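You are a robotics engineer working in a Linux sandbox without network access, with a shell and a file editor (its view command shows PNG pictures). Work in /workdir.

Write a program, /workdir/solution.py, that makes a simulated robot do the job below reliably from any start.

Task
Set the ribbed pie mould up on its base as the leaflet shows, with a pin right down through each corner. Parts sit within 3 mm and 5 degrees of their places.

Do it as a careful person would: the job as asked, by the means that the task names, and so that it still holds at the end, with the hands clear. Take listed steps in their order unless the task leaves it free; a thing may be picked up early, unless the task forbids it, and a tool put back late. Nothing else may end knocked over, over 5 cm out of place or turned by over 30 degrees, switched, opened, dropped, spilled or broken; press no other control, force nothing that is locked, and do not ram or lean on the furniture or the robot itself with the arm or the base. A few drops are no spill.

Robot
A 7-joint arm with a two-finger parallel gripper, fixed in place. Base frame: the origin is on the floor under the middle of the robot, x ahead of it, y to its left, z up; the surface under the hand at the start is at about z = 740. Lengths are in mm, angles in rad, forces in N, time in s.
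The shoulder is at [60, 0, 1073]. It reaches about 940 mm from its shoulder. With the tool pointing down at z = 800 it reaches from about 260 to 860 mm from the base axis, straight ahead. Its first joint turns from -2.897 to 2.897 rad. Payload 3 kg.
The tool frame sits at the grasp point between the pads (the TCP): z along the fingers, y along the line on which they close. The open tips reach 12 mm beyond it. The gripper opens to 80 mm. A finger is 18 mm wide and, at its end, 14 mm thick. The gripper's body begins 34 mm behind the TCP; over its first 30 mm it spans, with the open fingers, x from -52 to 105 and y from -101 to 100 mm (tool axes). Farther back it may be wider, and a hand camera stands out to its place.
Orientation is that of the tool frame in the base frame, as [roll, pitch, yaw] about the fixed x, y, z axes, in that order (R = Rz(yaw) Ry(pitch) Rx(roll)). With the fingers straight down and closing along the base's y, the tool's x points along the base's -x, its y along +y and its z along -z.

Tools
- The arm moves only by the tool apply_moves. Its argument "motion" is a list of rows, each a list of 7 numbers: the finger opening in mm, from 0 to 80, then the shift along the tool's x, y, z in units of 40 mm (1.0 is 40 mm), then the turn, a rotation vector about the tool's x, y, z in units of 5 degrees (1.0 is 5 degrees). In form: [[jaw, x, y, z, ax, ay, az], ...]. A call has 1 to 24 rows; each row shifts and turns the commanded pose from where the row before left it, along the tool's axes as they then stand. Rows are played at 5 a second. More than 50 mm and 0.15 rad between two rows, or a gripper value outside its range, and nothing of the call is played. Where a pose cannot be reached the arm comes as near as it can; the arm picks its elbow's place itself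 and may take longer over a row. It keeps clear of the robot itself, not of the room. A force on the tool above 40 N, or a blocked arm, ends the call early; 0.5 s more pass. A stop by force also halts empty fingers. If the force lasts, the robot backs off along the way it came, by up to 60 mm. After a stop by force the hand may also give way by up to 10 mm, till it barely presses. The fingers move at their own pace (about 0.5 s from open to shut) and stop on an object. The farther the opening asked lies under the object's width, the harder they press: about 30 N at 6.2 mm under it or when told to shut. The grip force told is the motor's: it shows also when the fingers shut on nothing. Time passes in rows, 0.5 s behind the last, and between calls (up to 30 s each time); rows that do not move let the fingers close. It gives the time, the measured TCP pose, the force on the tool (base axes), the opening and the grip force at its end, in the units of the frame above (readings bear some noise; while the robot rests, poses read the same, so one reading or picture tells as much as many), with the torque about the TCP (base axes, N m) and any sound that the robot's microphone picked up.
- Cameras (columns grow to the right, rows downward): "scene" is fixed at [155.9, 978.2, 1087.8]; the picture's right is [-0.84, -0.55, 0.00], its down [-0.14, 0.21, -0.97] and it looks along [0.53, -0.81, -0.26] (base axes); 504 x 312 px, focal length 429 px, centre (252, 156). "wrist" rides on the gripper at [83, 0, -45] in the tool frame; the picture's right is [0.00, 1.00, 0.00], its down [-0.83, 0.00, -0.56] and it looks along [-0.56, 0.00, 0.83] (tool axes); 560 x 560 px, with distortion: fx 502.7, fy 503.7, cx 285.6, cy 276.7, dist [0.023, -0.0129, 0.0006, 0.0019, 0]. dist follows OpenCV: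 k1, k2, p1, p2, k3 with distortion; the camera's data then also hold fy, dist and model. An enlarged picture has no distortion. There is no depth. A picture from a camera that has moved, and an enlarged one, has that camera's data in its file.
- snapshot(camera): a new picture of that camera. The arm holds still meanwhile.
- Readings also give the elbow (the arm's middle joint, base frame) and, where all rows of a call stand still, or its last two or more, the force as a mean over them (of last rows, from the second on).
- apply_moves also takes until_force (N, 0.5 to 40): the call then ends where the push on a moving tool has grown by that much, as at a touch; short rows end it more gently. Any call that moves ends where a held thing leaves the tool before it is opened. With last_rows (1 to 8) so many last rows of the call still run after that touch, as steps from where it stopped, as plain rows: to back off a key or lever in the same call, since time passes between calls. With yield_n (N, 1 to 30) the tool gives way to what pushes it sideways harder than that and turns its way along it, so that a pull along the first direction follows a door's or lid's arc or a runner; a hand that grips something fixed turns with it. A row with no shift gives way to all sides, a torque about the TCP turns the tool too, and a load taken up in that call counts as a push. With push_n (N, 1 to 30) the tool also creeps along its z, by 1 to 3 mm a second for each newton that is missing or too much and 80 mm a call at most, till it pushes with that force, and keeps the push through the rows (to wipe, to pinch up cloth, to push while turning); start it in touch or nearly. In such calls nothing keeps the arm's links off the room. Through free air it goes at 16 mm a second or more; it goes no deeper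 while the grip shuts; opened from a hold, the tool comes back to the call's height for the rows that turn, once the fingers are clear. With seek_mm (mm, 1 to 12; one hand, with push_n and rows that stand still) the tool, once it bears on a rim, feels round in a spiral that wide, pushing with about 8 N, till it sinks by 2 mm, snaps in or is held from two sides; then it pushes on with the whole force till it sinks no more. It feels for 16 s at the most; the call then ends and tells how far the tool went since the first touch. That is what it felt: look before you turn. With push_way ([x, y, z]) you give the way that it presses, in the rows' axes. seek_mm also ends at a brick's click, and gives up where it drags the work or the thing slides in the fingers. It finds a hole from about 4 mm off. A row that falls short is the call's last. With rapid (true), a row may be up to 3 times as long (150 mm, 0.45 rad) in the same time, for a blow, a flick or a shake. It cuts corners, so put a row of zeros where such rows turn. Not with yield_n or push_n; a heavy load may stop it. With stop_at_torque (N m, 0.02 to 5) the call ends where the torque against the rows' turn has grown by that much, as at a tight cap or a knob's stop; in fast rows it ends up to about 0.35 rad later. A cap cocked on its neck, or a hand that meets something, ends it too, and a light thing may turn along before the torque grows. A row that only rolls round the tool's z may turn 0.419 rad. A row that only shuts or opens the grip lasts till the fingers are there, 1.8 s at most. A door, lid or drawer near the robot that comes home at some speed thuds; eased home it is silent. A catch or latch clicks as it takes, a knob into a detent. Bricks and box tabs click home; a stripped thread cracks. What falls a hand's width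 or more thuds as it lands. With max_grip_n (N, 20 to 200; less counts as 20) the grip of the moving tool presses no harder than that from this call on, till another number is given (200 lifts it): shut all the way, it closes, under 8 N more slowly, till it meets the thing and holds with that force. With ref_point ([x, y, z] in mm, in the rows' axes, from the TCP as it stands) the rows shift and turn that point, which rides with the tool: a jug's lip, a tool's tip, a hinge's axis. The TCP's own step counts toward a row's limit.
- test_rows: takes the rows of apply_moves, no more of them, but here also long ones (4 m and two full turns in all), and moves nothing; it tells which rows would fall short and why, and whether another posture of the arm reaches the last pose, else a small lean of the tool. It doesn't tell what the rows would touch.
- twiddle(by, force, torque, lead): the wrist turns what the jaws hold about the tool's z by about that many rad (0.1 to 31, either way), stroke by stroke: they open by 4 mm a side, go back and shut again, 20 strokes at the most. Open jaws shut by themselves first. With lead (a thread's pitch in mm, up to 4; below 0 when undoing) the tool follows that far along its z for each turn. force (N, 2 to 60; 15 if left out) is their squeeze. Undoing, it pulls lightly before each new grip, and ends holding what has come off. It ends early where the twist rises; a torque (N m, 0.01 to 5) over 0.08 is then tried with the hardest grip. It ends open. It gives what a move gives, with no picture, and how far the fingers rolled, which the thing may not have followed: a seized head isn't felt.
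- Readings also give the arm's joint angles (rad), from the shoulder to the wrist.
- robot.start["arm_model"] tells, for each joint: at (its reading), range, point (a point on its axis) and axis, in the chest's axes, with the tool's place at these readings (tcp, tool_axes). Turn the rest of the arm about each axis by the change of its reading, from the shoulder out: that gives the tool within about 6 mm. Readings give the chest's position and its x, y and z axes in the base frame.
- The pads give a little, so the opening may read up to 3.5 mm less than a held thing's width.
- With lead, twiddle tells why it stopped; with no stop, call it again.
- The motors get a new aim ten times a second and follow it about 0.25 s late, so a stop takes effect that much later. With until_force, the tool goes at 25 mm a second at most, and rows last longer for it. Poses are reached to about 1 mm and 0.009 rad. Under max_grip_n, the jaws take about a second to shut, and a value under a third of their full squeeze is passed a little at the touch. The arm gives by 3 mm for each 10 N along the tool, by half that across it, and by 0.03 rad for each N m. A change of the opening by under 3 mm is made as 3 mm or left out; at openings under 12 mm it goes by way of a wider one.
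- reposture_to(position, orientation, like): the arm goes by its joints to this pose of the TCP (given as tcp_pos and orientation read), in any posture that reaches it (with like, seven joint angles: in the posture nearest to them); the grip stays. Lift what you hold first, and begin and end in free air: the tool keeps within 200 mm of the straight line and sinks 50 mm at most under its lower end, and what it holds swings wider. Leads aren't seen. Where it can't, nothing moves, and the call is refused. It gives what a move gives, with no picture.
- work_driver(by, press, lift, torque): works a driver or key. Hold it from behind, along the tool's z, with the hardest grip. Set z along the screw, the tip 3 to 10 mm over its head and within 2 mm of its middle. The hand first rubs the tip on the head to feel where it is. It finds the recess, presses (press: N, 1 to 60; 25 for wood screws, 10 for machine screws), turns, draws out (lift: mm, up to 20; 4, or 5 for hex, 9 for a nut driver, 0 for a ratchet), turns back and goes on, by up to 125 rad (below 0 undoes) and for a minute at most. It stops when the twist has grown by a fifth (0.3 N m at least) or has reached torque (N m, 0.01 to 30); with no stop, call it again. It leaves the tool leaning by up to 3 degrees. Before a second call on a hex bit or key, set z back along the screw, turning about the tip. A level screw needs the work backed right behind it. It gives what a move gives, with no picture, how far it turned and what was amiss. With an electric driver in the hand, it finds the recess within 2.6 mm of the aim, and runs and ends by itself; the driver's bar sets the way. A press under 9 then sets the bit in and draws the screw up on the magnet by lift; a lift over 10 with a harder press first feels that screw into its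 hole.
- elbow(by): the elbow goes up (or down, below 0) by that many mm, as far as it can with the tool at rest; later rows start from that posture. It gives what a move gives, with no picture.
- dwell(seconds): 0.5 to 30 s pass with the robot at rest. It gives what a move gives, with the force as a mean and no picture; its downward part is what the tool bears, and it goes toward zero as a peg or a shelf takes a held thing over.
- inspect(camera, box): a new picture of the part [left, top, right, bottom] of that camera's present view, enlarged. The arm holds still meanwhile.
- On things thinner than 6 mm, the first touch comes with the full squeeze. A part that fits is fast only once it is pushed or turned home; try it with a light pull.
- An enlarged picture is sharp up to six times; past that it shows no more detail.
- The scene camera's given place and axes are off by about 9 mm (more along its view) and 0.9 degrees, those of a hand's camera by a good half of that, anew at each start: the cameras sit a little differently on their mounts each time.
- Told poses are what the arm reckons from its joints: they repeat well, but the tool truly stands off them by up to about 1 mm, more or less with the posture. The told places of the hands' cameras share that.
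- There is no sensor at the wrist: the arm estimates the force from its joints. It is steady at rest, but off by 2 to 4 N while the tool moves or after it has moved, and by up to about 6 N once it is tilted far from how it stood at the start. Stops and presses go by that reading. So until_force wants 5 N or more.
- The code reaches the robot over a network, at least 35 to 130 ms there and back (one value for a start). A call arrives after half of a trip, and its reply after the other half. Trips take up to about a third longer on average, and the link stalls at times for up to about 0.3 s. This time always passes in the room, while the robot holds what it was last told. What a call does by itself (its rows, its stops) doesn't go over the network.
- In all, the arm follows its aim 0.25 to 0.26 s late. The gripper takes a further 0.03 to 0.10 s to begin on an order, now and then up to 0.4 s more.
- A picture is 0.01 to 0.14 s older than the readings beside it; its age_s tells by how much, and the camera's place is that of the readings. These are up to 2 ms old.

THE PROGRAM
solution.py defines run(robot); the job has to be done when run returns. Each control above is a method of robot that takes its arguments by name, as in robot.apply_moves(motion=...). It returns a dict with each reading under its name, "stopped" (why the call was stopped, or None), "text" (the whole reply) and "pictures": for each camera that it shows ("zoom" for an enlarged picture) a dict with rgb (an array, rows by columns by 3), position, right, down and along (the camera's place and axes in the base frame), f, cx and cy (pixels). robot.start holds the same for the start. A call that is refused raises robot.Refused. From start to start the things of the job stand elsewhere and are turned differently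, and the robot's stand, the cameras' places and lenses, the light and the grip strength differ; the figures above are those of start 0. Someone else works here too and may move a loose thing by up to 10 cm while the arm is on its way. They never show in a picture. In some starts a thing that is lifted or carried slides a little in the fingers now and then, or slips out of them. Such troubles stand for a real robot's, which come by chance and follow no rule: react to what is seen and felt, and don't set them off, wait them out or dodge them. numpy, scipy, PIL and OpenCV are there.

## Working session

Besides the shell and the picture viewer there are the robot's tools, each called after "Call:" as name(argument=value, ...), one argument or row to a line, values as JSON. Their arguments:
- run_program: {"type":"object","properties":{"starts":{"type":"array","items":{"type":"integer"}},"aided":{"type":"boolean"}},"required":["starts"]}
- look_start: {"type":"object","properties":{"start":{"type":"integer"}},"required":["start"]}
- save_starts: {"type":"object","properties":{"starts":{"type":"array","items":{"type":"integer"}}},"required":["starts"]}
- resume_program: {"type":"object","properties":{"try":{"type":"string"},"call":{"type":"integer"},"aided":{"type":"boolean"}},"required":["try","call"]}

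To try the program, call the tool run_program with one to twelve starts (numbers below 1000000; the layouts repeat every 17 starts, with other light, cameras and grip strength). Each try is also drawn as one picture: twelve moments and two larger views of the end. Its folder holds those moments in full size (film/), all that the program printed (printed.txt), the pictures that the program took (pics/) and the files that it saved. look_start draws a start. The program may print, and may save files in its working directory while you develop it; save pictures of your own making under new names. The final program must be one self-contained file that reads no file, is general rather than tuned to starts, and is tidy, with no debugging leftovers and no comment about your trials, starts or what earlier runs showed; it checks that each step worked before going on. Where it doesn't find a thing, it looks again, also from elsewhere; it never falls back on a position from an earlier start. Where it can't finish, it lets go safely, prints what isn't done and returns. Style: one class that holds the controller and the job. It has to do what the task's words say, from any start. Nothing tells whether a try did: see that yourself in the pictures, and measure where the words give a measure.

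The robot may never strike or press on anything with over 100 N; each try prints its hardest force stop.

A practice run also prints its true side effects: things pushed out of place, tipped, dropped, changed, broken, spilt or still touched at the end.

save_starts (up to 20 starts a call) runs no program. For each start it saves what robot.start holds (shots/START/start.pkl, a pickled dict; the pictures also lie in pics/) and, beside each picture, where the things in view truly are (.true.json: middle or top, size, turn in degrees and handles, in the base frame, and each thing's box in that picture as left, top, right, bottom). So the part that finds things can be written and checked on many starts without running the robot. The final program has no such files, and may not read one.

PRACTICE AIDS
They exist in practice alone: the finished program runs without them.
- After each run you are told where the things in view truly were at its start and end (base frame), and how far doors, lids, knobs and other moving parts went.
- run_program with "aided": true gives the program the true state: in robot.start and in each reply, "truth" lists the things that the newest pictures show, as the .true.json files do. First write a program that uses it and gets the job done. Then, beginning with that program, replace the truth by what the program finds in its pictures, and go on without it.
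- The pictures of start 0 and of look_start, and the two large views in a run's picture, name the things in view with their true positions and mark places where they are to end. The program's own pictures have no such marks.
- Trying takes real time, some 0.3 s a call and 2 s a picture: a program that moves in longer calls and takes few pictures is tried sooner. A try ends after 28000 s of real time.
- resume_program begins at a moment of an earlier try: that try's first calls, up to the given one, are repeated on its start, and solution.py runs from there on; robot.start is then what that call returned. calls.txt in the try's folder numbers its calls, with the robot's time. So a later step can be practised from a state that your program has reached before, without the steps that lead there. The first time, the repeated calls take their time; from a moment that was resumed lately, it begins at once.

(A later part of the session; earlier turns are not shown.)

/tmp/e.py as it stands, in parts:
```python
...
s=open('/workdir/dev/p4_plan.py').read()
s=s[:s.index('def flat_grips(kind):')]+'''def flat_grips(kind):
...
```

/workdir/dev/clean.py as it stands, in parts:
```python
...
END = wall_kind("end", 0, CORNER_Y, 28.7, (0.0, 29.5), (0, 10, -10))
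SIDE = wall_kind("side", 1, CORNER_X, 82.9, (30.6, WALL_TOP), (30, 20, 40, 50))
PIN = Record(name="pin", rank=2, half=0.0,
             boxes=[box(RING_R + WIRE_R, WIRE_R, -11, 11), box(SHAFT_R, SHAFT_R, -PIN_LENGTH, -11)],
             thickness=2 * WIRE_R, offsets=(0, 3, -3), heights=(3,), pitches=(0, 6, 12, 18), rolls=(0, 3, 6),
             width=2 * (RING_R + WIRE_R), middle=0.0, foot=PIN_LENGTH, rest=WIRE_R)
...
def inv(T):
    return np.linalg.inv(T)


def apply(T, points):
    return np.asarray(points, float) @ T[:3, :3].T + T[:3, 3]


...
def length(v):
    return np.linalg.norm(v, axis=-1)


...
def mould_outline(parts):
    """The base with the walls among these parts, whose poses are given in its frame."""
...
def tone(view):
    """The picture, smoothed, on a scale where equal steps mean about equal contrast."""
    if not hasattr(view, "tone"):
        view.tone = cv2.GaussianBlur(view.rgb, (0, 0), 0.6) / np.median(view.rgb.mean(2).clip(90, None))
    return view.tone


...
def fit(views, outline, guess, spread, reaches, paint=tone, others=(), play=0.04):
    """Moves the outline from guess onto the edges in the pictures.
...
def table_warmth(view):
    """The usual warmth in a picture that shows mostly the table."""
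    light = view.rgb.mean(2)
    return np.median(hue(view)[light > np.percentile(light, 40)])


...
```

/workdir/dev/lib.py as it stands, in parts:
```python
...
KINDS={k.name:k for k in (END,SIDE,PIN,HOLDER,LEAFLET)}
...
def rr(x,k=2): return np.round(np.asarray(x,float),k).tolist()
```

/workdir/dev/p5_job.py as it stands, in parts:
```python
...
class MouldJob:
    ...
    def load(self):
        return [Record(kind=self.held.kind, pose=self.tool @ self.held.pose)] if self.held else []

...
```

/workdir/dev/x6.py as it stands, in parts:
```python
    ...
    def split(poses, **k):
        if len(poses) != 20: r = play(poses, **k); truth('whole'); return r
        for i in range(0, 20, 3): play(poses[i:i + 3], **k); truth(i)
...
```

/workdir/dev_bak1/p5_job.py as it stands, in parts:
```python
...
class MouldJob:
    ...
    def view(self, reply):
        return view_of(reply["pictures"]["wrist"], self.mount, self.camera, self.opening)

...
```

```bash
cd /workdir && cat dev/p3_find.py
```

```text
# ---------------------------------------------------------------- finding things

def hue(view):
    """How warm each pixel's colour is: the log of red over blue."""
    smooth = cv2.GaussianBlur(view.rgb, (0, 0), 1.0)
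    return np.log((smooth[..., 0] + 8) / (smooth[..., 2] + 8))


def clear_of_fingers(view):
    """The mask of the pixels that the fingers don't cover."""
    mask = np.ones(view.rgb.shape[:2], np.uint8)
    for low, high in finger_boxes(view.opening):
        corners = np.array(np.meshgrid(*zip(low, high))).reshape(3, -1).T
        hull = cv2.convexHull(project(view, apply(view.tool, corners)).clip(-5000, 5000).astype(np.int32))
        cv2.fillConvexPoly(mask, hull, 0)
    return mask > 0


def patches(view, mask, z, least, grain=5):
    """The mask's patches of at least so many mm2 and grain px across, each as the smallest rectangle round it at height z."""
    mask = cv2.morphologyEx((mask & clear_of_fingers(view)).astype(np.uint8), cv2.MORPH_OPEN, np.ones((grain, grain)))
    found = []
    for contour in cv2.findContours(mask, cv2.RETR_EXTERNAL, cv2.CHAIN_APPROX_NONE)[0]:
        rim = on_plane(view, contour[:, 0], z)[:, :2].astype(np.float32)
        area = cv2.contourArea(rim)
        if area >= least:
            middle, (a, b), angle = cv2.minAreaRect(rim)
            found.append(Record(pose=upright((*middle, TABLE_Z), angle * DEG + (a < b) * np.pi / 2),
                                size=np.array([max(a, b), min(a, b)]), area=area))
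    return sorted(found, key=lambda patch: -patch.area)


def base_patches(view):
    """Dark blue patches that may be the base or a part of it."""
    light, warmth = view.rgb.mean(2), hue(view)
    bright = light > np.percentile(light, 70)
    mask = (light < 0.62 * np.median(light[bright])) & (warmth < np.median(warmth[bright]) - 0.4)
    return [p for p in patches(view, mask, TABLE_Z + BASE_TOP, 2500) if p.size[0] < 290 and p.size[1] < 175]


def whole_base(view, z):
    """The base, where the picture shows all of it, else None."""
    for patch in base_patches(view):
        if np.all(np.abs(patch.size / BASE_HALF / 2 - 1) < 0.18):
            patch.pose[2, 3] = z
            found = fit([view], base_outline, patch.pose, (20, 20, 20, 0, 0, 0.2), (12, 6, 3, 1.5))
            if found.support > 0.55:
                return found.pose
    return None


def plan_view(view, image, z, step):
    """The image as from straight above, on a grid at height z: (its points, the values, which are in view)."""
    corners = on_plane(view, list(product((0, image.shape[1]), (0, image.shape[0]))), z)
    eye = view.pose[:3, 3]
    low, high = [np.clip(f(corners[:, :2], 0), eye[:2] - 520, eye[:2] + 520) for f in (np.min, np.max)]
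    grid = np.stack(np.meshgrid(np.arange(low[0], high[0], step), np.arange(low[1], high[1], step), [z]), -1)[:, :, 0]
    pixels = project(view, grid).astype(np.float32)
    valid = inside(view, pixels, 6) & (cv2.remap(clear_of_fingers(view).astype(np.uint8), pixels, None, 0) > 0)
    return grid, cv2.remap(image.astype(np.float32), pixels, None, cv2.INTER_LINEAR), valid


def bores(view, z):
    """Places at height z where the picture shows a dark spot of a bore's size, the clearest first."""
    grid, plan, valid = plan_view(view, np.log(view.rgb.mean(2) + 15), z, 0.8)
    plan = cv2.GaussianBlur(plan, (0, 0), 1.1)
    ring = np.stack([np.roll(plan, (round(6 * np.sin(a)), round(6 * np.cos(a))), (0, 1))
                     for a in np.arange(10) * np.pi / 5])
    depth = cv2.GaussianBlur(np.partition(ring, 1, axis=0)[1] - plan, (0, 0), 0.8)
    peaks = (depth == cv2.dilate(depth, np.ones((9, 9)))) & (depth > 0.2) & valid
    return grid[peaks][np.argsort(-depth[peaks])][:60]


def glint(view, T, kind):
    """For points along a wall's bead: whether they are in view, and how surely a bright line runs there."""
    points = apply(T, line((2 - kind.half, 0, BEAD_Z + 1), (kind.half - 2, 0, BEAD_Z + 1), 24)[:, 0])
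    across = unit(np.cross(T[:3, 0], points - view.pose[:3, 3]))
    pixels = project(view, points[:, None] + across[:, None] * np.arange(-5, 5.1, 0.5)[:, None])
    profile = sample(tone(view), pixels)[..., 2]
    height = profile[:, 6:15].max(1) - np.maximum(profile[:, :8].min(1), profile[:, 13:].min(1))
    seen = inside(view, pixels[:, 10], 3) & ~behind_fingers(view, points)
    return seen, seen * np.clip((height - 0.05) / 0.12, 0, 1)


def wall_likeness(kind, views, fits):
    """From 0 to 1, how well the pictures show both mouths of a wall and both halves of its bead."""
    x, z = np.concatenate([f.points for f in fits]).T[::2]
    hits = np.concatenate([f.hits for f in fits])
    mouth = (np.abs(x) > kind.half + 0.1) & (z > kind.tube[1] - SINK_DEPTH - 0.1)
    seen, bright = np.sum([glint(view, f.pose, kind) for view, f in zip(views, fits)], 0).reshape(2, 2, -1).sum(2)
    parts = [hits[piece].sum() / (piece.sum() + 4) for piece in (mouth & (x < 0), mouth & (x > 0))]
    return np.prod(np.r_[parts, bright / (seen + 1)] + 0.02) ** 0.25


def walls_in(views, kind, z, others):
    """The walls of this kind that stand at height z in these pictures, the likeliest first."""
    spots = [(spot, view) for view in views for spot in bores(view, z + kind.tube[1] - SINK_DEPTH)
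             if not behind_things(others, view, spot)]
    places = np.array([spot for spot, _ in spots]).reshape(-1, 3)
    outline, found = wall_outline(kind), []
    apart = np.abs(length(places[:, None] - places) - 2 * kind.span)
    for i, j in zip(*np.nonzero(np.triu(apart < 2 + kind.span / 40))):
        way = places[j] - places[i]
        guess = upright((*(places[i] + way / 2)[:2], z), np.arctan2(way[1], way[0]))
        pair = [spots[i][1]] if spots[i][1] is spots[j][1] else [spots[i][1], spots[j][1]]
        fits = [fit([view], outline, guess, (1.5, 1.5, 0.5, 0, 0, 0.02), (1.2, 0.7)) for view in pair]
        found.append(Record(kind=kind, pose=guess, likeness=wall_likeness(kind, pair, fits)))
    walls = []
    for wall in sorted(found, key=lambda wall: -wall.likeness):
        if wall.likeness > 0.48 and all(length(wall.pose[:3, 3] - other.pose[:3, 3]) > 18 for other in walls):
            walls.append(wall)
    return walls


def table_warmth(view):
    """The usual warmth in a picture that shows mostly the table."""
    light = view.rgb.mean(2)
    return np.median(hue(view)[light > np.percentile(light, 40)])


def leaflet_in(views):
    """The leaflet, or None: a straight border from table to paper, with print on the paper behind it."""
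    best, best_score = None, 0.5
    grid = np.stack(np.meshgrid(np.arange(-210, 211, 6.0), [0], np.arange(20, 130, 6.0)), -1).reshape(-1, 3)
    rim = line((-600, 0, 0), (600, 0, 0), 241)[:, 0]
    maps = []
    for view in views:
        light, pale = cv2.GaussianBlur(view.rgb.mean(2), (0, 0), 1), hue(view) < view.warmth - 0.13
        top = np.percentile(light, 90)
        maps.append(np.stack([pale & (light > 0.7 * top), ~pale, light < 0.4 * top, clear_of_fingers(view)], -1).astype(np.float32))

    def shares(points):
        """How much of paper, table and print the pictures show at these points."""
        total = np.zeros(points.shape[:-1] + (4,))
        for view, kinds in zip(views, maps):
            pixels = project(view, points)
            seen = sample(kinds, pixels)
            total += seen * (seen[..., 3:] * inside(view, pixels)[..., None])
        return np.moveaxis(total[..., :3] / np.maximum(total[..., 3:], 1), -1, 0)

    for view, kinds in zip(views, maps):
        paper = cv2.morphologyEx((kinds[..., 0] * kinds[..., 3]).astype(np.uint8), cv2.MORPH_OPEN, np.ones((3, 3)))
        lines = cv2.HoughLinesP(cv2.Canny(paper * 255, 50, 100), 1, 0.5 * DEG, 70, minLineLength=130, maxLineGap=12)
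        for ends in [] if lines is None else lines.reshape(-1, 2, 2)[:12]:
            a, b = on_plane(view, ends, TABLE_Z)
            if np.cross(b - a, view.pose[:3, 3] - a)[2] > 0:
                a, b = b, a
            T = upright((a + b) / 2, np.arctan2(*(b - a)[1::-1]))
            sheet = T @ pose(turn=(-SHEET_LEAN, 0, 0))
            border = shares(apply(sheet, rim + 5 * EZ))[0] * shares(apply(T, rim - 8 * EY))[1]
            run = np.convolve(border, np.ones(85), "same")
            middle = rim[np.flatnonzero(run >= run.max() - 0.5)].mean(0)
            paper_share, _, print_share = shares(apply(sheet, grid + middle)).mean(1)
            score = run.max() / 85 * min(paper_share / 0.4, 1) * min(print_share / 0.08, 1)
            if score > best_score:
                best, best_score = Record(kind=LEAFLET, pose=sheet @ pose(middle)), score
    return best


def orange(view):
    """A picture that is bright where the colour is as strong as that of the holder's wood or of brass."""
    if not hasattr(view, "orange"):
        smooth = cv2.GaussianBlur(view.rgb, (0, 0), 0.8)
        view.orange = ((smooth[..., 0] - smooth[..., 2]) / (smooth[..., 0] + smooth[..., 2] + 20))[..., None]
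    return view.orange


holder_outline = box_outline(HOLDER_HALF, HOLDER_TOP, -1)


def holder_in(views, z):
    """The pin holder, or None: an orange block of the right size."""
    found = []
    for view in views:
        red, green = np.moveaxis(cv2.GaussianBlur(view.rgb[..., :2], (0, 0), 1), -1, 0)
        wood = (hue(view) > view.warmth + 0.45) & (green > 0.42 * red)
        for patch in patches(view, wood, z + 0.7 * HOLDER_TOP, 5000, 17):
            if 150 < patch.size[0] < 240 and patch.size[1] < 130:
                patch.pose[2, 3] = z
                found.append(fit([view], holder_outline, patch.pose, (20, 20, 1, 0, 0, 0.2), (25, 15, 8, 3, 1.5), orange))
    found = [f for f in found if f.support > 0.5]
    return Record(kind=HOLDER, pose=max(found, key=lambda f: f.hits.sum()).pose) if found else None


def ring_at(view, guess, spread, others):
    """The fit of the ring of a standing pin, which may be turned any way."""
    turns = [upright((0, 0, 0), turn * DEG) for turn in range(20, 180, 20)]
    return best_fit([view], ring_outline, guess, turns, spread, (4, 2.5, 1.2, 0.6), orange, others, enough=0.5)


def pins_in(view, holder):
    """The pins that stand in the holder, each with its lean along the row of holes and with its turn, if that is large."""
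    pins = []
    for x in HOLDER_HOLES:
        ring = ring_at(view, holder.pose @ pose((x, 0, RING_Z)), (3, 2, 0.5, 0, 0, 0.1), ())
        if ring.support > 0.4:
            on_holder = inv(holder.pose) @ ring.pose
            aside, turn = on_holder[0, 3] - x, wrap(yaw_of(on_holder), np.pi)
            standing = pose((x + aside, 0, RING_Z), (0, aside / (RING_Z - 0.6 * HOLDER_TOP), 0))
            pins.append(Record(kind=PIN, pose=holder.pose @ standing @ upright((0, 0, 0), turn * (abs(turn) > 25 * DEG))))
    return pins


def brass(view):
    """A picture that is bright where the colour is that of brass, which is yellower than the holder's wood."""
    if not hasattr(view, "brass"):
        red, green, blue = np.moveaxis(np.log(cv2.GaussianBlur(view.rgb, (0, 0), 0.9) + 8), -1, 0)
        warm = red - blue - view.warmth
        ruddy = red - green - np.median((red - green)[np.abs(warm) < 0.15])
        view.brass = (np.clip(warm - 0.15, 0, 0.7) * np.clip((warm - 6 * ruddy) / 0.2 + 0.8, 0, 1))[..., None]
    return view.brass


def stray_brass(view, others):
    """The mask of the brass in the picture that is neither a pin among these things nor a drawing on the leaflet."""
    mask = cv2.morphologyEx(np.uint8(brass(view)[..., 0] > 0.36), cv2.MORPH_OPEN, np.ones((3, 3))) & clear_of_fingers(view) > 0
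    far = view.pose[:3, 3] + 2000 * rays(view, np.argwhere(mask)[:, ::-1])
    mask[mask] = ~np.any([behind_things([thing for thing in others + view.load if thing.kind is kind], view, far, margin)
                          for kind, margin in ((PIN, 3), (LEAFLET, 0))], 0)
    return mask


def brass_cloud(views, z, others):
    """Points from the height z up at which two pictures show stray brass and none plainly shows anything else."""
    masks = [stray_brass(view, others) for view in views]
    points = np.concatenate([on_plane(view, 3 * np.argwhere(mask[::3, ::3])[:, None, ::-1], z + np.arange(0, 100, 1.7))
                             for view, mask in zip(views, masks)]).reshape(-1, 3)
    ayes = noes = 0
    for view, mask in zip(views, masks):
        pixels = project(view, points)
        shown = inside(view, pixels) & ~behind_fingers(view, points) & ~behind_things(others + view.load, view, points, 0)
        stray, any_brass = sample(np.dstack([mask, brass(view)]), pixels).T
        ayes, noes = ayes + (shown & (stray > 0.5)), noes + (shown & (any_brass < 0.2))
    return points[(ayes > 1) & (noes == 0)]


def off_wire(T, points):
    """How far the points are from the middle line of the wire of a pin at T."""
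    x, y, z = apply(inv(T), points).T
    return np.minimum(np.hypot(np.hypot(x, z) - RING_R, y),
                      length(np.c_[x, y, z - np.clip(z, 2 - PIN_LENGTH, -RING_R)]))


def fallen_pin(views, z, others):
    """The fit of a pin that lies or leans in any way above the height z, from pictures of it from all round; or None."""
    random = np.random.default_rng(0)
    points = random.permutation(brass_cloud(views, z, others))[:800]
    if len(points) < 30:
        return None
    shaft, most = None, 0
    for a, b in random.choice(points, (400, 2)):
        along = (points - a) @ unit(b - a)
        on_line = (length(points - a - along[:, None] * unit(b - a)) < 3) & (np.abs(along) < PIN_LENGTH)
        if (count := len(set(along[on_line] // 3))) > most:
            shaft, most = points[on_line], count
    middle = shaft.mean(0)
    axis = np.linalg.svd(shaft - middle, full_matrices=False)[2][0]
    fits = []
    for way, spin in product((axis, -axis), (0, 45, 90, 135)):
        foot, head = np.percentile((shaft - middle) @ way, (1, 99))
        guesses = [along_axis(middle + ring * way, way) @ upright((0, 0, 0), spin * DEG)
                   for ring in (head - RING_R - 1, foot + PIN_LENGTH - 1)]
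        change = least_squares(lambda x: off_wire(guesses[0] @ pose(x[:3], x[3:]), points), np.zeros(6),
                               loss="arctan", f_scale=3.5, x_scale=(1, 1, 1, 0.03, 0.03, 0.1), max_nfev=20).x
        fits += [fit(views, pin_outline, T, (2, 2, 3, 0.04, 0.04, 0.3), (4, 2, 1.2, 0.8), brass, others)
                 for T in guesses + [guesses[0] @ pose(change[:3], change[3:])]]
    explained = np.array([(off_wire(found.pose, points) < 3.5).sum() for found in fits])
    sunk = np.array([max(0, z - 2 - found.pose[2, 3] + RING_R * length(found.pose[2, [0, 2]])) for found in fits])
    return fits[np.argmax([found.support for found in fits] + explained / (explained.max() + 1) - sunk / 10)]


def fit_lying(views, kind, guess, reaches, others, changes=()):
    """Measures a part that lies about flat.  One picture can't tell its height and tilt, so these then stay."""
    deep = len(views) > 1
    outline, paint = (pin_outline, brass) if kind is PIN else (flat_outline(kind), tone)
    return best_fit(views, outline, guess, changes, (5, 4 * deep, 5, 0.15 * deep, 0.1, 0.06 * deep), reaches, paint, others,
                    play=0.3, enough=0.65)


def lying_in(view, kind, z, others):
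    """Walls of this kind that may lie at about the height z: patches of their colour and shape, the likeliest first."""
    light, step = view.rgb.mean(2), 1.5
    colour = np.clip((view.warmth - 0.06 - hue(view)) / 0.08, 0, 1) * (light > 0.4 * np.percentile(light, 75))
    grid, plan, valid = plan_view(view, colour, z + kind.rest, step)
    plan *= valid
    plan[plan > 0] *= ~behind_things(others, view, grid[plan > 0])
    ticks = np.arange(-72, 73) * step
    local = apply(inv(lying(kind, (0, 0, 0), 0)), np.stack(np.meshgrid(ticks, ticks, [0]), -1)[:, :, 0])
    shape = np.any([np.all((local >= low) & (local <= high), -1) for low, high in kind.boxes], 0).astype(np.float32)
    band = cv2.dilate(shape, np.ones((13, 13))) - cv2.dilate(shape, np.ones((3, 3)))
    stencil = shape / shape.sum() - band / band.sum()
    found = []
    for degrees in range(0, 360, 4):
        turned = cv2.warpAffine(stencil, cv2.getRotationMatrix2D((72, 72), -degrees, 1), stencil.shape)
        _, likeness, _, (column, row) = cv2.minMaxLoc(cv2.filter2D(plan, -1, turned, borderType=cv2.BORDER_CONSTANT))
        found.append(Record(kind=kind, pose=lying(kind, grid[row, column], degrees * DEG), likeness=likeness, view=view))
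    parts = []
    for part in sorted(found, key=lambda part: -part.likeness):
        if part.likeness > 0.35 and all(length(middle_of(part) - middle_of(other)) > 30
                                        or part.pose[:3, 2] @ other.pose[:3, 2] < 0.8 for other in parts):
            parts.append(part)
    return parts[:4]


def fallen_wall(views, guesses, others):
    """The wall that lies or leans at one of these guesses, from pictures of it from all round; or None."""
    fits = []
    for guess in guesses:
        middle = guess.kind.middle * EZ
        sight = apply(inv(guess.pose), guess.view.pose[:3, 3]) - middle
        changes = [pose(middle + higher * sight / sight[1], tilt * DEG * EX) @ pose(-middle)
                   for higher in (0, 8, 16) for tilt in both_ways((0, 16, 32))]
        fits.append((fit_lying(views, guess.kind, guess.pose, (8, 4, 2, 1, 0.8), others, changes), guess.kind))
    scores = [found.hits.sum() / max(len(found.hits), 1.5 * len(flat_outline(kind)(300 * EY))) for found, kind in fits]
    found, kind = fits[np.argmax(scores)]
    return Record(kind=kind, pose=found.pose) if max(scores) > 0.58 else None
```

```bash
cd /workdir && cat dev/lib.py | head -60; sed -n 1,30p dev/t16.py; ls runs | tail -50 | tr '\n' ' '; du -sh runs
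```

```text
import sys,time,pickle,glob,re;sys.path.insert(0,'/workdir/dev')
for _f in ('p1_geom','p2_fit','p3_find','p4_plan'): exec(open(f'/workdir/dev/{_f}.py').read())
from mont import mont
from mf import views as _views
KINDS={k.name:k for k in (END,SIDE,PIN,HOLDER,LEAFLET)}
def load(run,ns=None):
    V={}
    for n,d in _views(run).items():
        if ns is None or n in ns:
            v=Record(**d); v.rgb=cv2.imdecode(d['png'],1).astype(np.float32); V[n]=v
    return V
def draw(v,outline,T,im=None,col=(255,0,255)):
    im=v.rgb.astype(np.uint8).copy() if im is None else im
    for p in project(v,apply(T,outline(apply(inv(T),v.pose[:3,3]))[:,0])):
        if np.abs(p).max()<2000: cv2.circle(im,tuple(np.int32(p*16)),12,col,-1,cv2.LINE_AA,4)
    return im
def rr(x,k=2): return np.round(np.asarray(x,float),k).tolist()
# offline: what rescue would do for the recorded landings; draws a plan of those named
from lib import *
exec(open('/workdir/dev/p5_job.py').read())
def job(c):
    J=MouldJob.__new__(MouldJob); J.base=c['base']; J.table=J.base[2,3]; J.held=None; J.fallen=[]; J.strokes=[]
    J.slots=[Record(kind=kind, place=upright(at, yaw), pose=None) for kind, at, yaw in ([(END, (x_, 0, GROOVE_FLOOR), np.pi / 2) for x_ in (-CORNER_X, CORNER_X)]+ [(SIDE, (0, y, GROOVE_FLOOR), 0) for y in (-CORNER_Y, CORNER_Y)]+ [(PIN, (x_, y, GROOVE_FLOOR + PIN_LENGTH), 0) for x_ in (-CORNER_X, CORNER_X) for y in (-CORNER_Y, CORNER_Y)])]
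    for s,p in zip(J.slots,c['slots']): s.pose=p
    th=[Record(kind=KINDS[k],pose=T) for k,T in c['things']]
    J.holder=[t for t in th if t.kind is HOLDER][0]; J.leaflet=([t for t in th if t.kind is LEAFLET]+[None])[0]; J.loose=[t for t in th if t.kind is PIN]
    J.homes=c['homes'] or [J.base]
    return J
def px(p): return np.int32(np.c_[(750-p[:,1])*0.5,(1100-p[:,0])*0.5])
if __name__=='__main__':
  ims=[]
  for c in pickle.load(open('landings.pkl','rb')):
    if sys.argv[1:] and c['name'] not in sys.argv[1:]: continue
    J=job(c); part=Record(kind=PIN,pose=c['pin']); J.fallen=[part]; out=[]; t=time.time()
    im=np.full((420,480,3),255,np.uint8)
    for q in px(J.obstacles(but=part)): cv2.circle(im,tuple(q),1,(90,90,90),-1)
    for q in px(np.array([T[:3,3] for T in J.homes])): cv2.circle(im,tuple(q),4,(0,160,0),1)
    for r in J.ramps(PIN,but=part): cv2.circle(im,tuple(px(r.pose[None,:3,3])[0]),2,(0,0,255),-1)
    cv2.circle(im,tuple(px(SHOULDER[None])[0]),400,(200,200,200)); cv2.putText(im,c['name'],(5,15),0,0.5,(0,0,0))
    for k in range(7):
        a,b=px(apply(part.pose,[(0,0,0),(0,0,-77)])); col=(255,0,0) if k==0 else (255,160,0); cv2.line(im,tuple(a),tuple(b),col,2); cv2.circle(im,tuple(a),5,col,2)
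        if J.plan_lift(part): out.append('LIFT'); break
        b=J.best_stroke(part,J.rake_strokes)
        if not b: out.append('NONE'); break
        J.strokes.append(b); part=Record(kind=PIN,pose=b.end); part.pose[2,3]=J.floor(b.end[:3,3])[2]+2.2; J.fallen=[part]; out.append('s')
    print(c['name'],''.join(out),rr(time.time()-t,0),end=' | '); ims.append(im)
  if sys.argv[1:]: cv2.imwrite('/workdir/pics/a.png',np.vstack([np.hstack((ims+[ims[0]*0]*2)[i:i+3]) for i in range(0,len(ims),3)])[...,::-1])
028_start2 028_start3 028_start4 029_start0 029_start1 029_start13 029_start2 030_start0 030_start1 030_start13 030_start2 031_start0 031_start1 031_start2 031_start3 031_start5 032_start5 033_start5 034_start17 034_start18 034_start19 034_start21 034_start23 034_start30 034_start31 034_start34 034_start35 034_start36 034_start38 034_start40 035_start0 035_start1 035_start10 035_start2 035_start5 035_start8 036_start8 037_start8 038_start0 038_start1 038_start10 038_start2 038_start5 038_start8 039_start8 040_start0 040_start10 040_start2 040_start5 040_start8 12G	runs
```

```bash
cd /workdir && python - <<'EOF'
import re,glob,numpy as np
rows=[]
for f in sorted(glob.glob('runs/0[234]*/trace.txt')):
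    for l in open(f):
        m=re.search(r'fit track_base v(\d+) box_outline sup ([\d.]+) n (\d+) d \[(.*?)\]',l)
        if m: rows.append((f.split('/')[1],int(m[1]),float(m[2]),int(m[3]),*map(float,m[4].split(','))))
d=np.array([np.hypot(r[4],r[5]) for r in rows]); print(len(d),[(t,(d>t).sum()) for t in (0.5,0.8,1.2,1.6,2)])
from collections import Counter
print(Counter(r[0] for r,x in zip(rows,d) if x>1.0))
print([r for r,x in zip(rows,d) if x>1.4][:40])
ms=[float(m[1]) for f in glob.glob('runs/0[234]*/trace.txt') for m in re.finditer(r'mouth_outline sup ([\d.]+)',open(f).read())]
print(len(ms),np.percentile(ms,[0,1,3,5,10,50]))
EOF
```

```text
1754 [(0.5, np.int64(151)), (0.8, np.int64(75)), (1.2, np.int64(53)), (1.6, np.int64(45)), (2, np.int64(34))]
Counter({'040_start2': 10, '020_start6': 7, '020_start3': 6, '028_start2': 4, '031_start2': 4, '035_start2': 4, '026_start138': 3, '028_start1': 3, '028_start4': 3, '029_start2': 3, '030_start2': 3, '020_start1': 2, '040_start10': 2, '026_start137': 1, '027_start38': 1, '029_start0': 1, '029_start1': 1, '034_start40': 1, '038_start1': 1, '040_start0': 1})
[('020_start1', 61, 0.17, 132, -0.33, 3.94, -0.14), ('020_start1', 62, 0.96, 140, -2.59, 7.18, -0.12), ('020_start3', 42, 0.98, 131, -0.48, -1.34, 0.21), ('020_start3', 64, 0.82, 83, -1.62, -0.29, -0.07), ('020_start3', 75, 0.81, 83, -1.68, 0.04, 0.02), ('020_start3', 83, 0.94, 75, 0.66, 1.3, -0.21), ('020_start6', 24, 0.99, 148, 2.32, -0.16, -0.68), ('020_start6', 31, 0.84, 146, 2.19, -0.01, 0.32), ('020_start6', 82, 0.84, 91, 1.8, -2.59, -0.39), ('020_start6', 89, 0.79, 81, 1.91, -2.92, -0.22), ('020_start6', 96, 0.82, 82, 1.86, -2.08, -0.5), ('020_start6', 117, 0.81, 83, 2.09, -1.63, -0.4), ('020_start6', 124, 0.96, 67, 1.54, -1.99, -0.38), ('026_start137', 50, 0.85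, 84, 2.27, -0.03, 0.14), ('026_start138', 51, 0.89, 91, -2.3, -0.02, 0.12), ('026_start138', 65, 0.84, 90, -1.94, 0.01, 0.02), ('026_start138', 66, 0.93, 79, -1.74, 0.04, -0.03), ('028_start2', 354, 0.7, 17, -0.02, 1.43, 0.01), ('028_start4', 177, 1.0, 67, -1.87, -0.16, -0.13), ('028_start4', 210, 1.0, 71, -1.75, -0.26, 0.12), ('029_start2', 115, 0.92, 87, -2.15, 0.08, -0.09), ('029_start2', 116, 0.95, 77, -2.13, 0.07, -0.2), ('029_start2', 141, 0.85, 95, -2.01, 0.06, 0.05), ('030_start2', 50, 0.86, 89, -2.1, -0.11, -0.0), ('030_start2', 51, 0.88, 79, -1.91, -0.02, -0.04), ('030_start2', 77, 0.93, 96, -2.41, -0.22, 0.0), ('031_start2', 57, 0.94, 88, -2.23, 0.1, -0.13), ('031_start2', 58, 0.87, 79, -2.07, 0.09, -0.28), ('031_start2', 78, 0.89, 89, -2.39, -0.13, 0.03), ('031_start2', 79, 0.86, 78, -2.2, -0.24, -0.22), ('035_start2', 105, 0.97, 89, -2.29, -0.29, 0.01), ('035_start2', 106, 0.95, 79, -2.28, -0.24, -0.2), ('035_start2', 112, 0.91, 89, -2.47, 0.03, 0.06), ('035_start2', 113, 0.96, 78, -2.39, 0.09, -0.11), ('038_start1', 72, 0.82, 82, 1.82, -0.01, -0.04), ('040_start0', 32, 0.88, 166, -2.6, 0.02, 0.08), ('040_start10', 112, 0.95, 82, 2.31, -0.14, -0.15), ('040_start10', 113, 0.84, 73, 1.98, -0.24, -0.15), ('040_start2', 68, 0.87, 89, -2.47, 0.01, -0.05), ('040_start2', 69, 0.96, 78, -2.32, 0.07, -0.18)]
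144 [0.15   0.1643 0.19   0.626  0.73   0.82  ]
```

```bash
cd /workdir/dev && cat > b1.py <<'EOF'
from lib import *
exec(open('/workdir/dev/p5_job.py').read())
def mk(w):
    def paint(view):
        key=f'p{w}'
        if not hasattr(view,key):
            t=tone(view); setattr(view,key,(w*t.mean(2)+t[...,0]-np.exp(view.warmth)*t[...,2])[...,None]/1.0)
        return getattr(view,key)
    return paint
out=[]
for run in sys.argv[1:]:
    tr=open(f'/workdir/runs/{run}/trace.txt').read()
    ns=sorted({int(m[1]) for m in re.finditer(r'fit track_base v(\d+) box_outline',tr)})
    V=load(run,set(ns)|{3,4,5}); warmth=table_warmth(V[4]); rows=[]
    for n in ns[:45]:
        v=V[n]; v.warmth=warmth
        if not hasattr(v,'things'): continue
        slots=[Record(kind=k,pose=p) for k,p in zip([END]*2+[SIDE]*2+[PIN]*4,v.slots) if p is not None]
        around=[Record(kind=KINDS[k],pose=T) for k,T in v.things]; ld=[Record(kind=KINDS[v.held[0]],pose=v.tool@v.held[1])] if v.held else []
        rough=fit([v],mould_outline(slots),v.base,(3,3,0.7,0,0,0.02),(4,2.5,1.5),others=around+ld,play=0.4)
        oth=around+[Record(kind=s.kind,pose=v.base@s.pose) for s in slots]+ld
        fs=[]
        for p in (tone,mk(0.5),mk(1.0)):
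            g=rough.pose
            if p is not tone: g=fit([v],base_outline,g,(1.5,1.5,0.5,0,0,0.01),(4,2),p,others=oth,play=0.1).pose
            fs.append(fit([v],base_outline,g,(1.5,1.5,0.5,0,0,0.01),(4,2,1,0.5) if p is tone else (1,0.5),others=oth,play=0.1))
        fs.append(fit([v],base_outline,rough.pose,(1.5,1.5,0.5,0,0,0.01),(4,2,1,0.5),mk(0.5),others=oth,play=0.1))
        rows.append([length((f.pose-rough.pose)[:2,3]) for f in fs]+[length((f.pose-fs[0].pose)[:2,3]) for f in fs[1:]]+[f.support for f in fs])
    r=np.array(rows); print(run,len(r),'vs rough max',rr(r[:,:4].max(0),1),'vs tone median',rr(np.median(r[:,4:7],0)),'sup min',rr(r[:,7:].min(0)),'med',rr(np.median(r[:,7:],0)))
EOF
(for r in 040_start2 040_start10 040_start0 035_start2 028_start4 029_start1 034_start40 034_start17 034_start21 034_start23 034_start31 034_start36; do echo $r; done) | xargs -P 4 -n 1 python b1.py; nproc
```

```text
040_start0 25 vs rough max [2.6, 2.6, 2.6, 2.7] vs tone median [0.23, 0.02, 0.93] sup min [0.88, 0.67, 0.72, 0.64] med [1.0, 0.98, 0.99, 1.0]
035_start2 25 vs rough max [2.5, 1.7, 1.7, 1.9] vs tone median [0.04, 0.03, 0.79] sup min [0.91, 0.67, 0.67, 0.64] med [0.99, 0.99, 0.99, 1.0]
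040_start10 29 vs rough max [2.3, 1.8, 1.6, 2.0] vs tone median [0.06, 0.03, 0.76] sup min [0.84, 0.56, 0.64, 0.87] med [0.94, 0.92, 0.95, 1.0]
040_start2 31 vs rough max [2.5, 1.8, 1.8, 2.0] vs tone median [0.06, 0.04, 0.83] sup min [0.86, 0.69, 0.69, 0.71] med [0.98, 0.99, 0.99, 1.0]
034_start17 1 vs rough max [0.0, 0.1, 0.1, 0.8] vs tone median [0.09, 0.08, 0.84] sup min [0.91, 0.93, 0.93, 0.75] med [0.91, 0.93, 0.93, 0.75]
034_start40 7 vs rough max [1.1, 1.1, 1.1, 1.1] vs tone median [0.03, 0.03, 0.24] sup min [0.73, 0.73, 0.73, 0.62] med [0.98, 0.98, 0.98, 1.0]
034_start21 3 vs rough max [0.4, 0.4, 0.4, 0.4] vs tone median [0.03, 0.02, 0.17] sup min [1.0, 1.0, 1.0, 1.0] med [1.0, 1.0, 1.0, 1.0]
034_start23 4 vs rough max [0.4, 0.4, 0.4, 0.7] vs tone median [0.03, 0.02, 0.36] sup min [0.71, 0.71, 0.71, 0.7] med [0.99, 0.99, 0.99, 1.0]
034_start31 4 vs rough max [0.3, 1.1, 1.1, 1.1] vs tone median [0.04, 0.04, 0.65] sup min [0.89, 0.89, 0.89, 0.94] med [0.99, 0.99, 0.99, 1.0]
029_start1 45 vs rough max [1.0, 2.4, 1.4, 2.7] vs tone median [0.03, 0.02, 0.7] sup min [0.75, 0.23, 0.58, 0.68] med [0.97, 0.94, 0.96, 1.0]
028_start4 45 vs rough max [1.9, 1.9, 1.9, 1.5] vs tone median [0.01, 0.01, 0.33] sup min [0.53, 0.53, 0.53, 0.66] med [1.0, 1.0, 1.0, 1.0]
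2Traceback (most recent call last):
  File "/workdir/dev/b1.py", line 29, in <module>
    r=np.array(rows); print(run,len(r),'vs rough max',rr(r[:,:4].max(0),1),'vs tone median',rr(np.median(r[:,4:7],0)),'sup min',rr(r[:,7:].min(0)),'med',rr(np.median(r[:,7:],0)))
                                                         ~^^^^^^
IndexError: too many indices for array: array is 1-dimensional, but 2 were indexed
```

```bash
cd /workdir/dev && cat > b1.py <<'EOF'
from lib import *
exec(open('/workdir/dev/p5_job.py').read())
for run in sys.argv[1:]:
    tr=open(f'/workdir/runs/{run}/trace.txt').read()
    ns=sorted({int(m[1]) for m in re.finditer(r'fit track_base v(\d+) box_outline',tr)})
    V=load(run,set(ns)|{3,4,5}); warmth=table_warmth(V[4]); rows=[]
    for n in ns[:45]:
        v=V[n]; v.warmth=warmth
        slots=[Record(kind=k,pose=p) for k,p in zip([END]*2+[SIDE]*2+[PIN]*4,v.slots) if p is not None]
        around=[Record(kind=KINDS[k],pose=T) for k,T in v.things]; ld=[Record(kind=KINDS[v.held[0]],pose=v.tool@v.held[1])] if v.held else []
        rough=fit([v],mould_outline(slots),v.base,(3,3,0.7,0,0,0.02),(4,2.5,1.5),others=around+ld,play=0.4)
        oth=around+[Record(kind=s.kind,pose=v.base@s.pose) for s in slots]+ld
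        S=(1.5,1.5,0.5,0,0,0.01)
        old=fit([v],base_outline,rough.pose,S,(4,2,1,0.5),others=oth,play=0.1)
        co=fit([v],base_outline,rough.pose,(1.5,1.5,0,0,0,0.01),(4,2,1),orange,others=oth)
        new=fit([v],base_outline,co.pose,(0.7,0.7,0.5,0,0,0.005),(1,0.5),others=oth,play=0.1)
        fs=(old,co,new); d=[length((f.pose-old.pose)[:2,3]) for f in fs[1:]]
        rows.append(d+[f.support for f in fs])
        if d[1]>0.4:
            b=[x for x in v.truth if x['name']=='mould base']
            print('  ',n,len(slots),'sup',rr([f.support for f in fs]),'from rough',[rr((inv(rough.pose)@f.pose)[:2,3],1) for f in fs], 'truth',rr(apply(inv(rough.pose),b[0]['centre'])[:2],1) if b else None)
    if rows:
        r=np.array(rows); print(run,len(r),'vs old median',rr(np.median(r[:,:2],0)),'sup min',rr(r[:,2:].min(0)),'med',rr(np.median(r[:,2:],0)))
EOF
(for r in 040_start2 040_start10 040_start0 035_start2 028_start4 029_start1 034_start40 040_start8 040_start5 030_start13; do echo $r; done) | xargs -P 2 -n 1 python b1.py
```

```text
   73 0 sup [1.0, 0.87, 1.0] from rough [[0.1, -0.3], [0.3, 1.0], [-0.0, 0.9]] truth [0.9, -0.2]
   105 4 sup [0.99, 0.91, 0.78] from rough [[0.2, -0.0], [1.7, 0.6], [1.5, -0.0]] truth [0.5, 0.7]
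   106 4 sup [0.99, 0.89, 0.77] from rough [[0.2, -0.1], [1.9, 0.5], [1.7, -0.0]] truth [0.4, 0.3]
   112 5 sup [0.95, 0.92, 0.68] from rough [[2.3, -0.1], [-1.5, 0.2], [-1.2, -0.1]] truth [0.7, 0.2]
   113 5 sup [0.84, 0.93, 0.64] from rough [[2.0, -0.3], [-1.8, 0.1], [-1.5, -0.2]] truth [0.6, 0.1]
   140 7 sup [0.96, 0.9, 0.6] from rough [[0.1, 0.1], [1.5, -0.3], [1.5, 0.1]] truth [0.7, 0.5]
   141 7 sup [0.97, 0.9, 0.57] from rough [[0.1, 0.2], [1.5, -0.1], [1.4, 0.1]] truth [0.6, 0.5]
040_start10 29 vs old median [1.18, 0.1] sup min [0.84, 0.5, 0.57] med [0.94, 0.89, 0.91]
   34 0 sup [1.0, 1.0, 1.0] from rough [[0.1, 0.2], [0.3, -1.2], [-0.1, -1.1]] truth [-0.1, 0.7]
   41 1 sup [1.0, 0.78, 1.0] from rough [[-0.1, 0.2], [-0.2, -1.5], [0.1, -1.4]] truth [-0.2, 0.8]
   68 5 sup [0.87, 0.99, 0.8] from rough [[-2.5, 0.0], [1.7, -0.5], [1.4, -0.0]] truth [-0.2, 0.2]
   69 5 sup [0.96, 0.91, 0.74] from rough [[-2.3, 0.1], [1.9, -0.4], [1.7, 0.1]] truth [0.2, 0.3]
   70 5 sup [0.95, 0.91, 0.74] from rough [[-2.2, 0.1], [1.9, -0.4], [1.7, 0.0]] truth [0.1, 0.4]
   71 5 sup [0.91, 0.91, 0.82] from rough [[-2.2, 0.0], [2.0, -0.4], [1.7, 0.0]] truth [-0.1, 0.3]
   80 6 sup [0.91, 0.92, 0.84] from rough [[-2.4, 0.1], [1.7, -0.5], [1.5, 0.0]] truth [0.1, 0.4]
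   81 6 sup [0.97, 0.92, 0.79] from rough [[-2.3, 0.1], [2.0, -0.3], [1.8, 0.1]] truth [-0.0, 0.3]
   82 6 sup [0.96, 0.91, 0.69] from rough [[-2.4, 0.1], [1.9, -0.4], [1.8, 0.1]] truth [0.2, 0.4]
   83 6 sup [0.86, 0.91, 0.81] from rough [[-1.8, 0.0], [2.0, -0.4], [1.8, 0.0]] truth [0.0, 0.5]
   89 7 sup [0.97, 0.92, 0.76] from rough [[-2.4, -0.2], [1.6, 0.3], [1.3, -0.2]] truth [0.1, 0.3]
   90 7 sup [0.87, 0.91, 0.83] from rough [[-1.9, -0.1], [2.0, 0.3], [1.8, -0.1]] truth [-0.0, 0.1]
040_start2 31 vs old median [1.15, 0.13] sup min [0.86, 0.51, 0.69] med [0.98, 0.91, 0.98]
   44 0 sup [1.0, 0.64, 0.62] from rough [[0.0, -0.1], [-0.4, -1.5], [0.0, -1.3]] truth [-0.3, 0.3]
   45 0 sup [1.0, 0.77, 0.74] from rough [[-0.0, 0.0], [-0.2, -1.9], [0.0, -1.7]] truth [-0.2, 0.4]
   51 1 sup [0.99, 0.64, 0.93] from rough [[0.0, 0.0], [0.5, -1.3], [-0.1, -1.0]] truth [0.1, 0.6]
   52 1 sup [0.98, 0.72, 0.72] from rough [[-0.0, 0.0], [0.4, -1.9], [0.0, -1.8]] truth [0.0, 0.8]
   72 4 sup [1.0, 0.91, 0.73] from rough [[-0.2, 0.0], [-2.0, -0.7], [-1.8, -0.0]] truth [0.1, 0.7]
   73 4 sup [1.0, 0.9, 0.67] from rough [[-0.3, 0.1], [-2.3, -0.7], [-2.2, 0.0]] truth [0.1, 0.7]
   79 5 sup [0.99, 0.91, 0.78] from rough [[-0.0, 0.1], [2.1, -0.4], [1.8, 0.1]] truth [0.2, 0.5]
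   80 5 sup [0.99, 0.89, 0.73] from rough [[-0.1, 0.1], [2.2, -0.4], [1.9, 0.1]] truth [0.2, 0.3]
   86 6 sup [0.99, 0.95, 0.74] from rough [[-0.0, -0.0], [2.0, 0.5], [1.8, -0.0]] truth [0.0, 0.7]
   87 6 sup [0.99, 0.9, 0.7] from rough [[0.0, -0.0], [2.2, 0.4], [2.1, 0.0]] truth [0.2, 0.5]
   93 7 sup [0.99, 0.91, 0.7] from rough [[0.0, -0.1], [-1.7, 0.4], [-1.6, -0.1]] truth [0.1, 0.6]
   94 7 sup [0.99, 0.9, 0.7] from rough [[0.0, -0.1], [-2.0, 0.4], [-1.9, -0.0]] truth [0.2, 0.1]
040_start0 25 vs old median [1.29, 0.23] sup min [0.88, 0.51, 0.62] med [1.0, 0.9, 0.93]
   64 0 sup [1.0, 0.75, 1.0] from rough [[0.1, 0.2], [0.2, -1.3], [-0.1, -1.3]] truth [0.5, 1.0]
   71 1 sup [0.98, 0.78, 1.0] from rough [[-0.1, 0.2], [-0.2, -1.4], [0.1, -1.2]] truth [0.4, 1.2]
   105 6 sup [0.97, 1.0, 0.79] from rough [[-2.3, -0.2], [1.5, 0.2], [1.3, -0.2]] truth [0.4, 0.3]
   106 6 sup [0.95, 0.91, 0.67] from rough [[-2.3, -0.2], [1.7, 0.2], [1.6, -0.2]] truth [0.5, 0.1]
   112 7 sup [0.91, 1.0, 0.84] from rough [[-2.5, 0.0], [1.5, -0.4], [1.2, 0.0]] truth [0.3, 0.4]
   113 7 sup [0.96, 0.91, 0.73] from rough [[-2.4, 0.1], [2.0, -0.3], [1.7, 0.1]] truth [0.5, 0.6]
035_start2 25 vs old median [1.08, 0.06] sup min [0.91, 0.52, 0.67] med [0.99, 0.91, 0.99]
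   23 0 sup [1.0, 0.75, 0.93] from rough [[0.1, -0.2], [0.3, 1.3], [-0.1, 1.3]] truth [-0.6, 1.5]
   36 1 sup [1.0, 0.76, 0.96] from rough [[-0.0, -0.1], [-0.2, 1.2], [0.1, 1.1]] truth [-0.7, 1.7]
   51 4 sup [1.0, 0.77, 0.9] from rough [[-0.2, 0.0], [0.6, 1.1], [0.4, 0.0]] truth [-0.9, 1.7]
   197 3 sup [0.53, 0.98, 0.28] from rough [[-0.0, -0.7], [0.0, -0.0], [0.0, -0.3]] truth [-1.0, 1.9]
028_start4 45 vs old median [0.68, 0.04] sup min [0.53, 0.51, 0.28] med [1.0, 0.93, 1.0]
   140 6 sup [1.0, 0.9, 0.66] from rough [[0.1, 0.0], [1.5, 0.7], [1.5, 0.0]] truth [0.2, -0.4]
   141 6 sup [0.9, 0.9, 0.58] from rough [[0.0, 0.1], [1.6, 0.8], [1.4, 0.2]] truth [0.0, -0.2]
   143 6 sup [0.96, 0.87, 0.66] from rough [[0.1, -0.1], [1.5, 0.7], [1.4, -0.0]] truth [0.3, -0.1]
   144 6 sup [0.96, 0.99, 0.72] from rough [[-0.0, 0.0], [2.1, 0.5], [1.9, 0.0]] truth [0.0, -0.2]
   145 6 sup [1.0, 1.0, 0.66] from rough [[0.0, 0.0], [2.6, 0.5], [2.4, 0.1]] truth [0.1, 0.1]
   153 7 sup [0.99, 0.89, 0.23] from rough [[0.1, -0.0], [0.2, 2.0], [-0.0, 2.0]] truth [0.3, -0.4]
   158 7 sup [0.99, 0.89, 0.23] from rough [[0.2, -0.0], [-0.7, 1.9], [-0.0, 1.9]] truth [0.2, -0.4]
029_start1 45 vs old median [0.97, 0.11] sup min [0.75, 0.57, 0.23] med [0.97, 0.91, 0.94]
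034_start40 7 vs old median [0.55, 0.03] sup min [0.73, 0.5, 0.73] med [0.98, 0.65, 0.98]
   34 0 sup [1.0, 0.76, 1.0] from rough [[0.1, 0.2], [0.3, -1.3], [-0.1, -1.2]] truth [0.4, -0.3]
   40 1 sup [0.99, 0.67, 0.59] from rough [[0.0, 0.0], [-0.4, 1.4], [-0.0, 1.2]] truth [0.8, -0.7]
   41 1 sup [1.0, 0.74, 0.49] from rough [[0.0, 0.1], [-0.3, 1.9], [-0.0, 1.8]] truth [0.6, -0.8]
   61 4 sup [0.99, 0.9, 0.68] from rough [[0.0, 0.1], [1.7, -0.4], [1.6, 0.0]] truth [0.6, -0.8]
   62 4 sup [0.99, 0.89, 0.7] from rough [[0.0, 0.0], [2.0, -0.5], [1.8, 0.0]] truth [0.5, -0.9]
   82 7 sup [0.95, 0.98, 0.71] from rough [[-0.1, -0.2], [1.6, 0.3], [1.4, -0.1]] truth [0.7, -0.6]
   83 7 sup [0.97, 0.91, 0.67] from rough [[0.0, -0.3], [1.8, 0.2], [1.7, -0.2]] truth [0.7, -0.8]
040_start5 24 vs old median [1.09, 0.08] sup min [0.72, 0.5, 0.49] med [0.99, 0.91, 0.98]
   52 0 sup [1.0, 0.68, 0.95] from rough [[0.0, 0.1], [0.4, -1.2], [-0.1, -0.9]] truth [1.1, -0.1]
   53 0 sup [1.0, 0.74, 0.7] from rough [[-0.0, -0.1], [0.3, -1.9], [0.0, -1.7]] truth [1.4, -0.0]
   94 1 sup [0.99, 0.67, 0.49] from rough [[0.0, 0.0], [-0.4, -1.3], [0.0, -1.0]] truth [0.5, 0.1]
   95 1 sup [0.98, 0.74, 0.66] from rough [[0.0, 0.0], [-0.2, -2.0], [-0.0, -1.8]] truth [0.6, -0.0]
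   126 3 sup [0.53, 1.0, 1.0] from rough [[0.0, 1.2], [0.0, -0.2], [-0.0, 0.0]] truth [0.4, 0.1]
   154 7 sup [0.94, 0.96, 0.7] from rough [[-0.6, -0.1], [1.7, -0.6], [1.6, -0.1]] truth [0.2, -0.0]
   155 7 sup [0.97, 0.94, 0.64] from rough [[-0.2, -0.1], [2.1, -0.5], [2.0, -0.1]] truth [0.0, 0.1]
   157 8 sup [0.99, 0.89, 0.24] from rough [[-0.2, -0.1], [-0.5, -2.0], [-0.3, -2.0]] truth [0.3, 0.2]
040_start8 31 vs old median [1.23, 0.1] sup min [0.53, 0.5, 0.24] med [0.99, 0.91, 0.98]
   23 0 sup [0.98, 0.72, 1.0] from rough [[-0.1, 0.2], [-0.1, -1.2], [0.1, -1.2]] truth [1.0, 0.2]
   100 4 sup [0.91, 0.94, 0.83] from rough [[-0.0, -0.0], [-1.6, 0.1], [-1.5, -0.0]] truth [0.4, -0.8]
   101 4 sup [0.93, 1.0, 0.78] from rough [[-0.1, -0.1], [-1.8, -0.0], [-1.7, -0.1]] truth [0.3, -1.0]
   106 5 sup [1.0, 0.89, 0.52] from rough [[-0.2, -0.0], [0.1, -1.5], [-0.2, -1.3]] truth [0.4, -0.7]
   107 5 sup [1.0, 0.94, 0.46] from rough [[-0.1, 0.0], [0.1, -1.7], [-0.2, -1.5]] truth [0.2, -0.3]
   113 6 sup [0.98, 0.9, 0.77] from rough [[-0.0, 0.1], [-1.7, -0.4], [-1.5, 0.0]] truth [0.7, -0.5]
   114 6 sup [1.0, 0.89, 0.77] from rough [[-0.1, 0.1], [-1.8, -0.4], [-1.7, 0.1]] truth [0.5, -0.6]
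   120 7 sup [0.94, 1.0, 0.76] from rough [[-0.1, -0.2], [1.6, 0.0], [1.4, -0.1]] truth [0.2, -0.6]
   121 7 sup [0.91, 1.0, 0.71] from rough [[-0.0, -0.1], [1.9, 0.0], [1.8, -0.1]] truth [0.4, -0.4]
030_start13 29 vs old median [0.98, 0.04] sup min [0.83, 0.6, 0.46] med [1.0, 0.94, 0.99]
```

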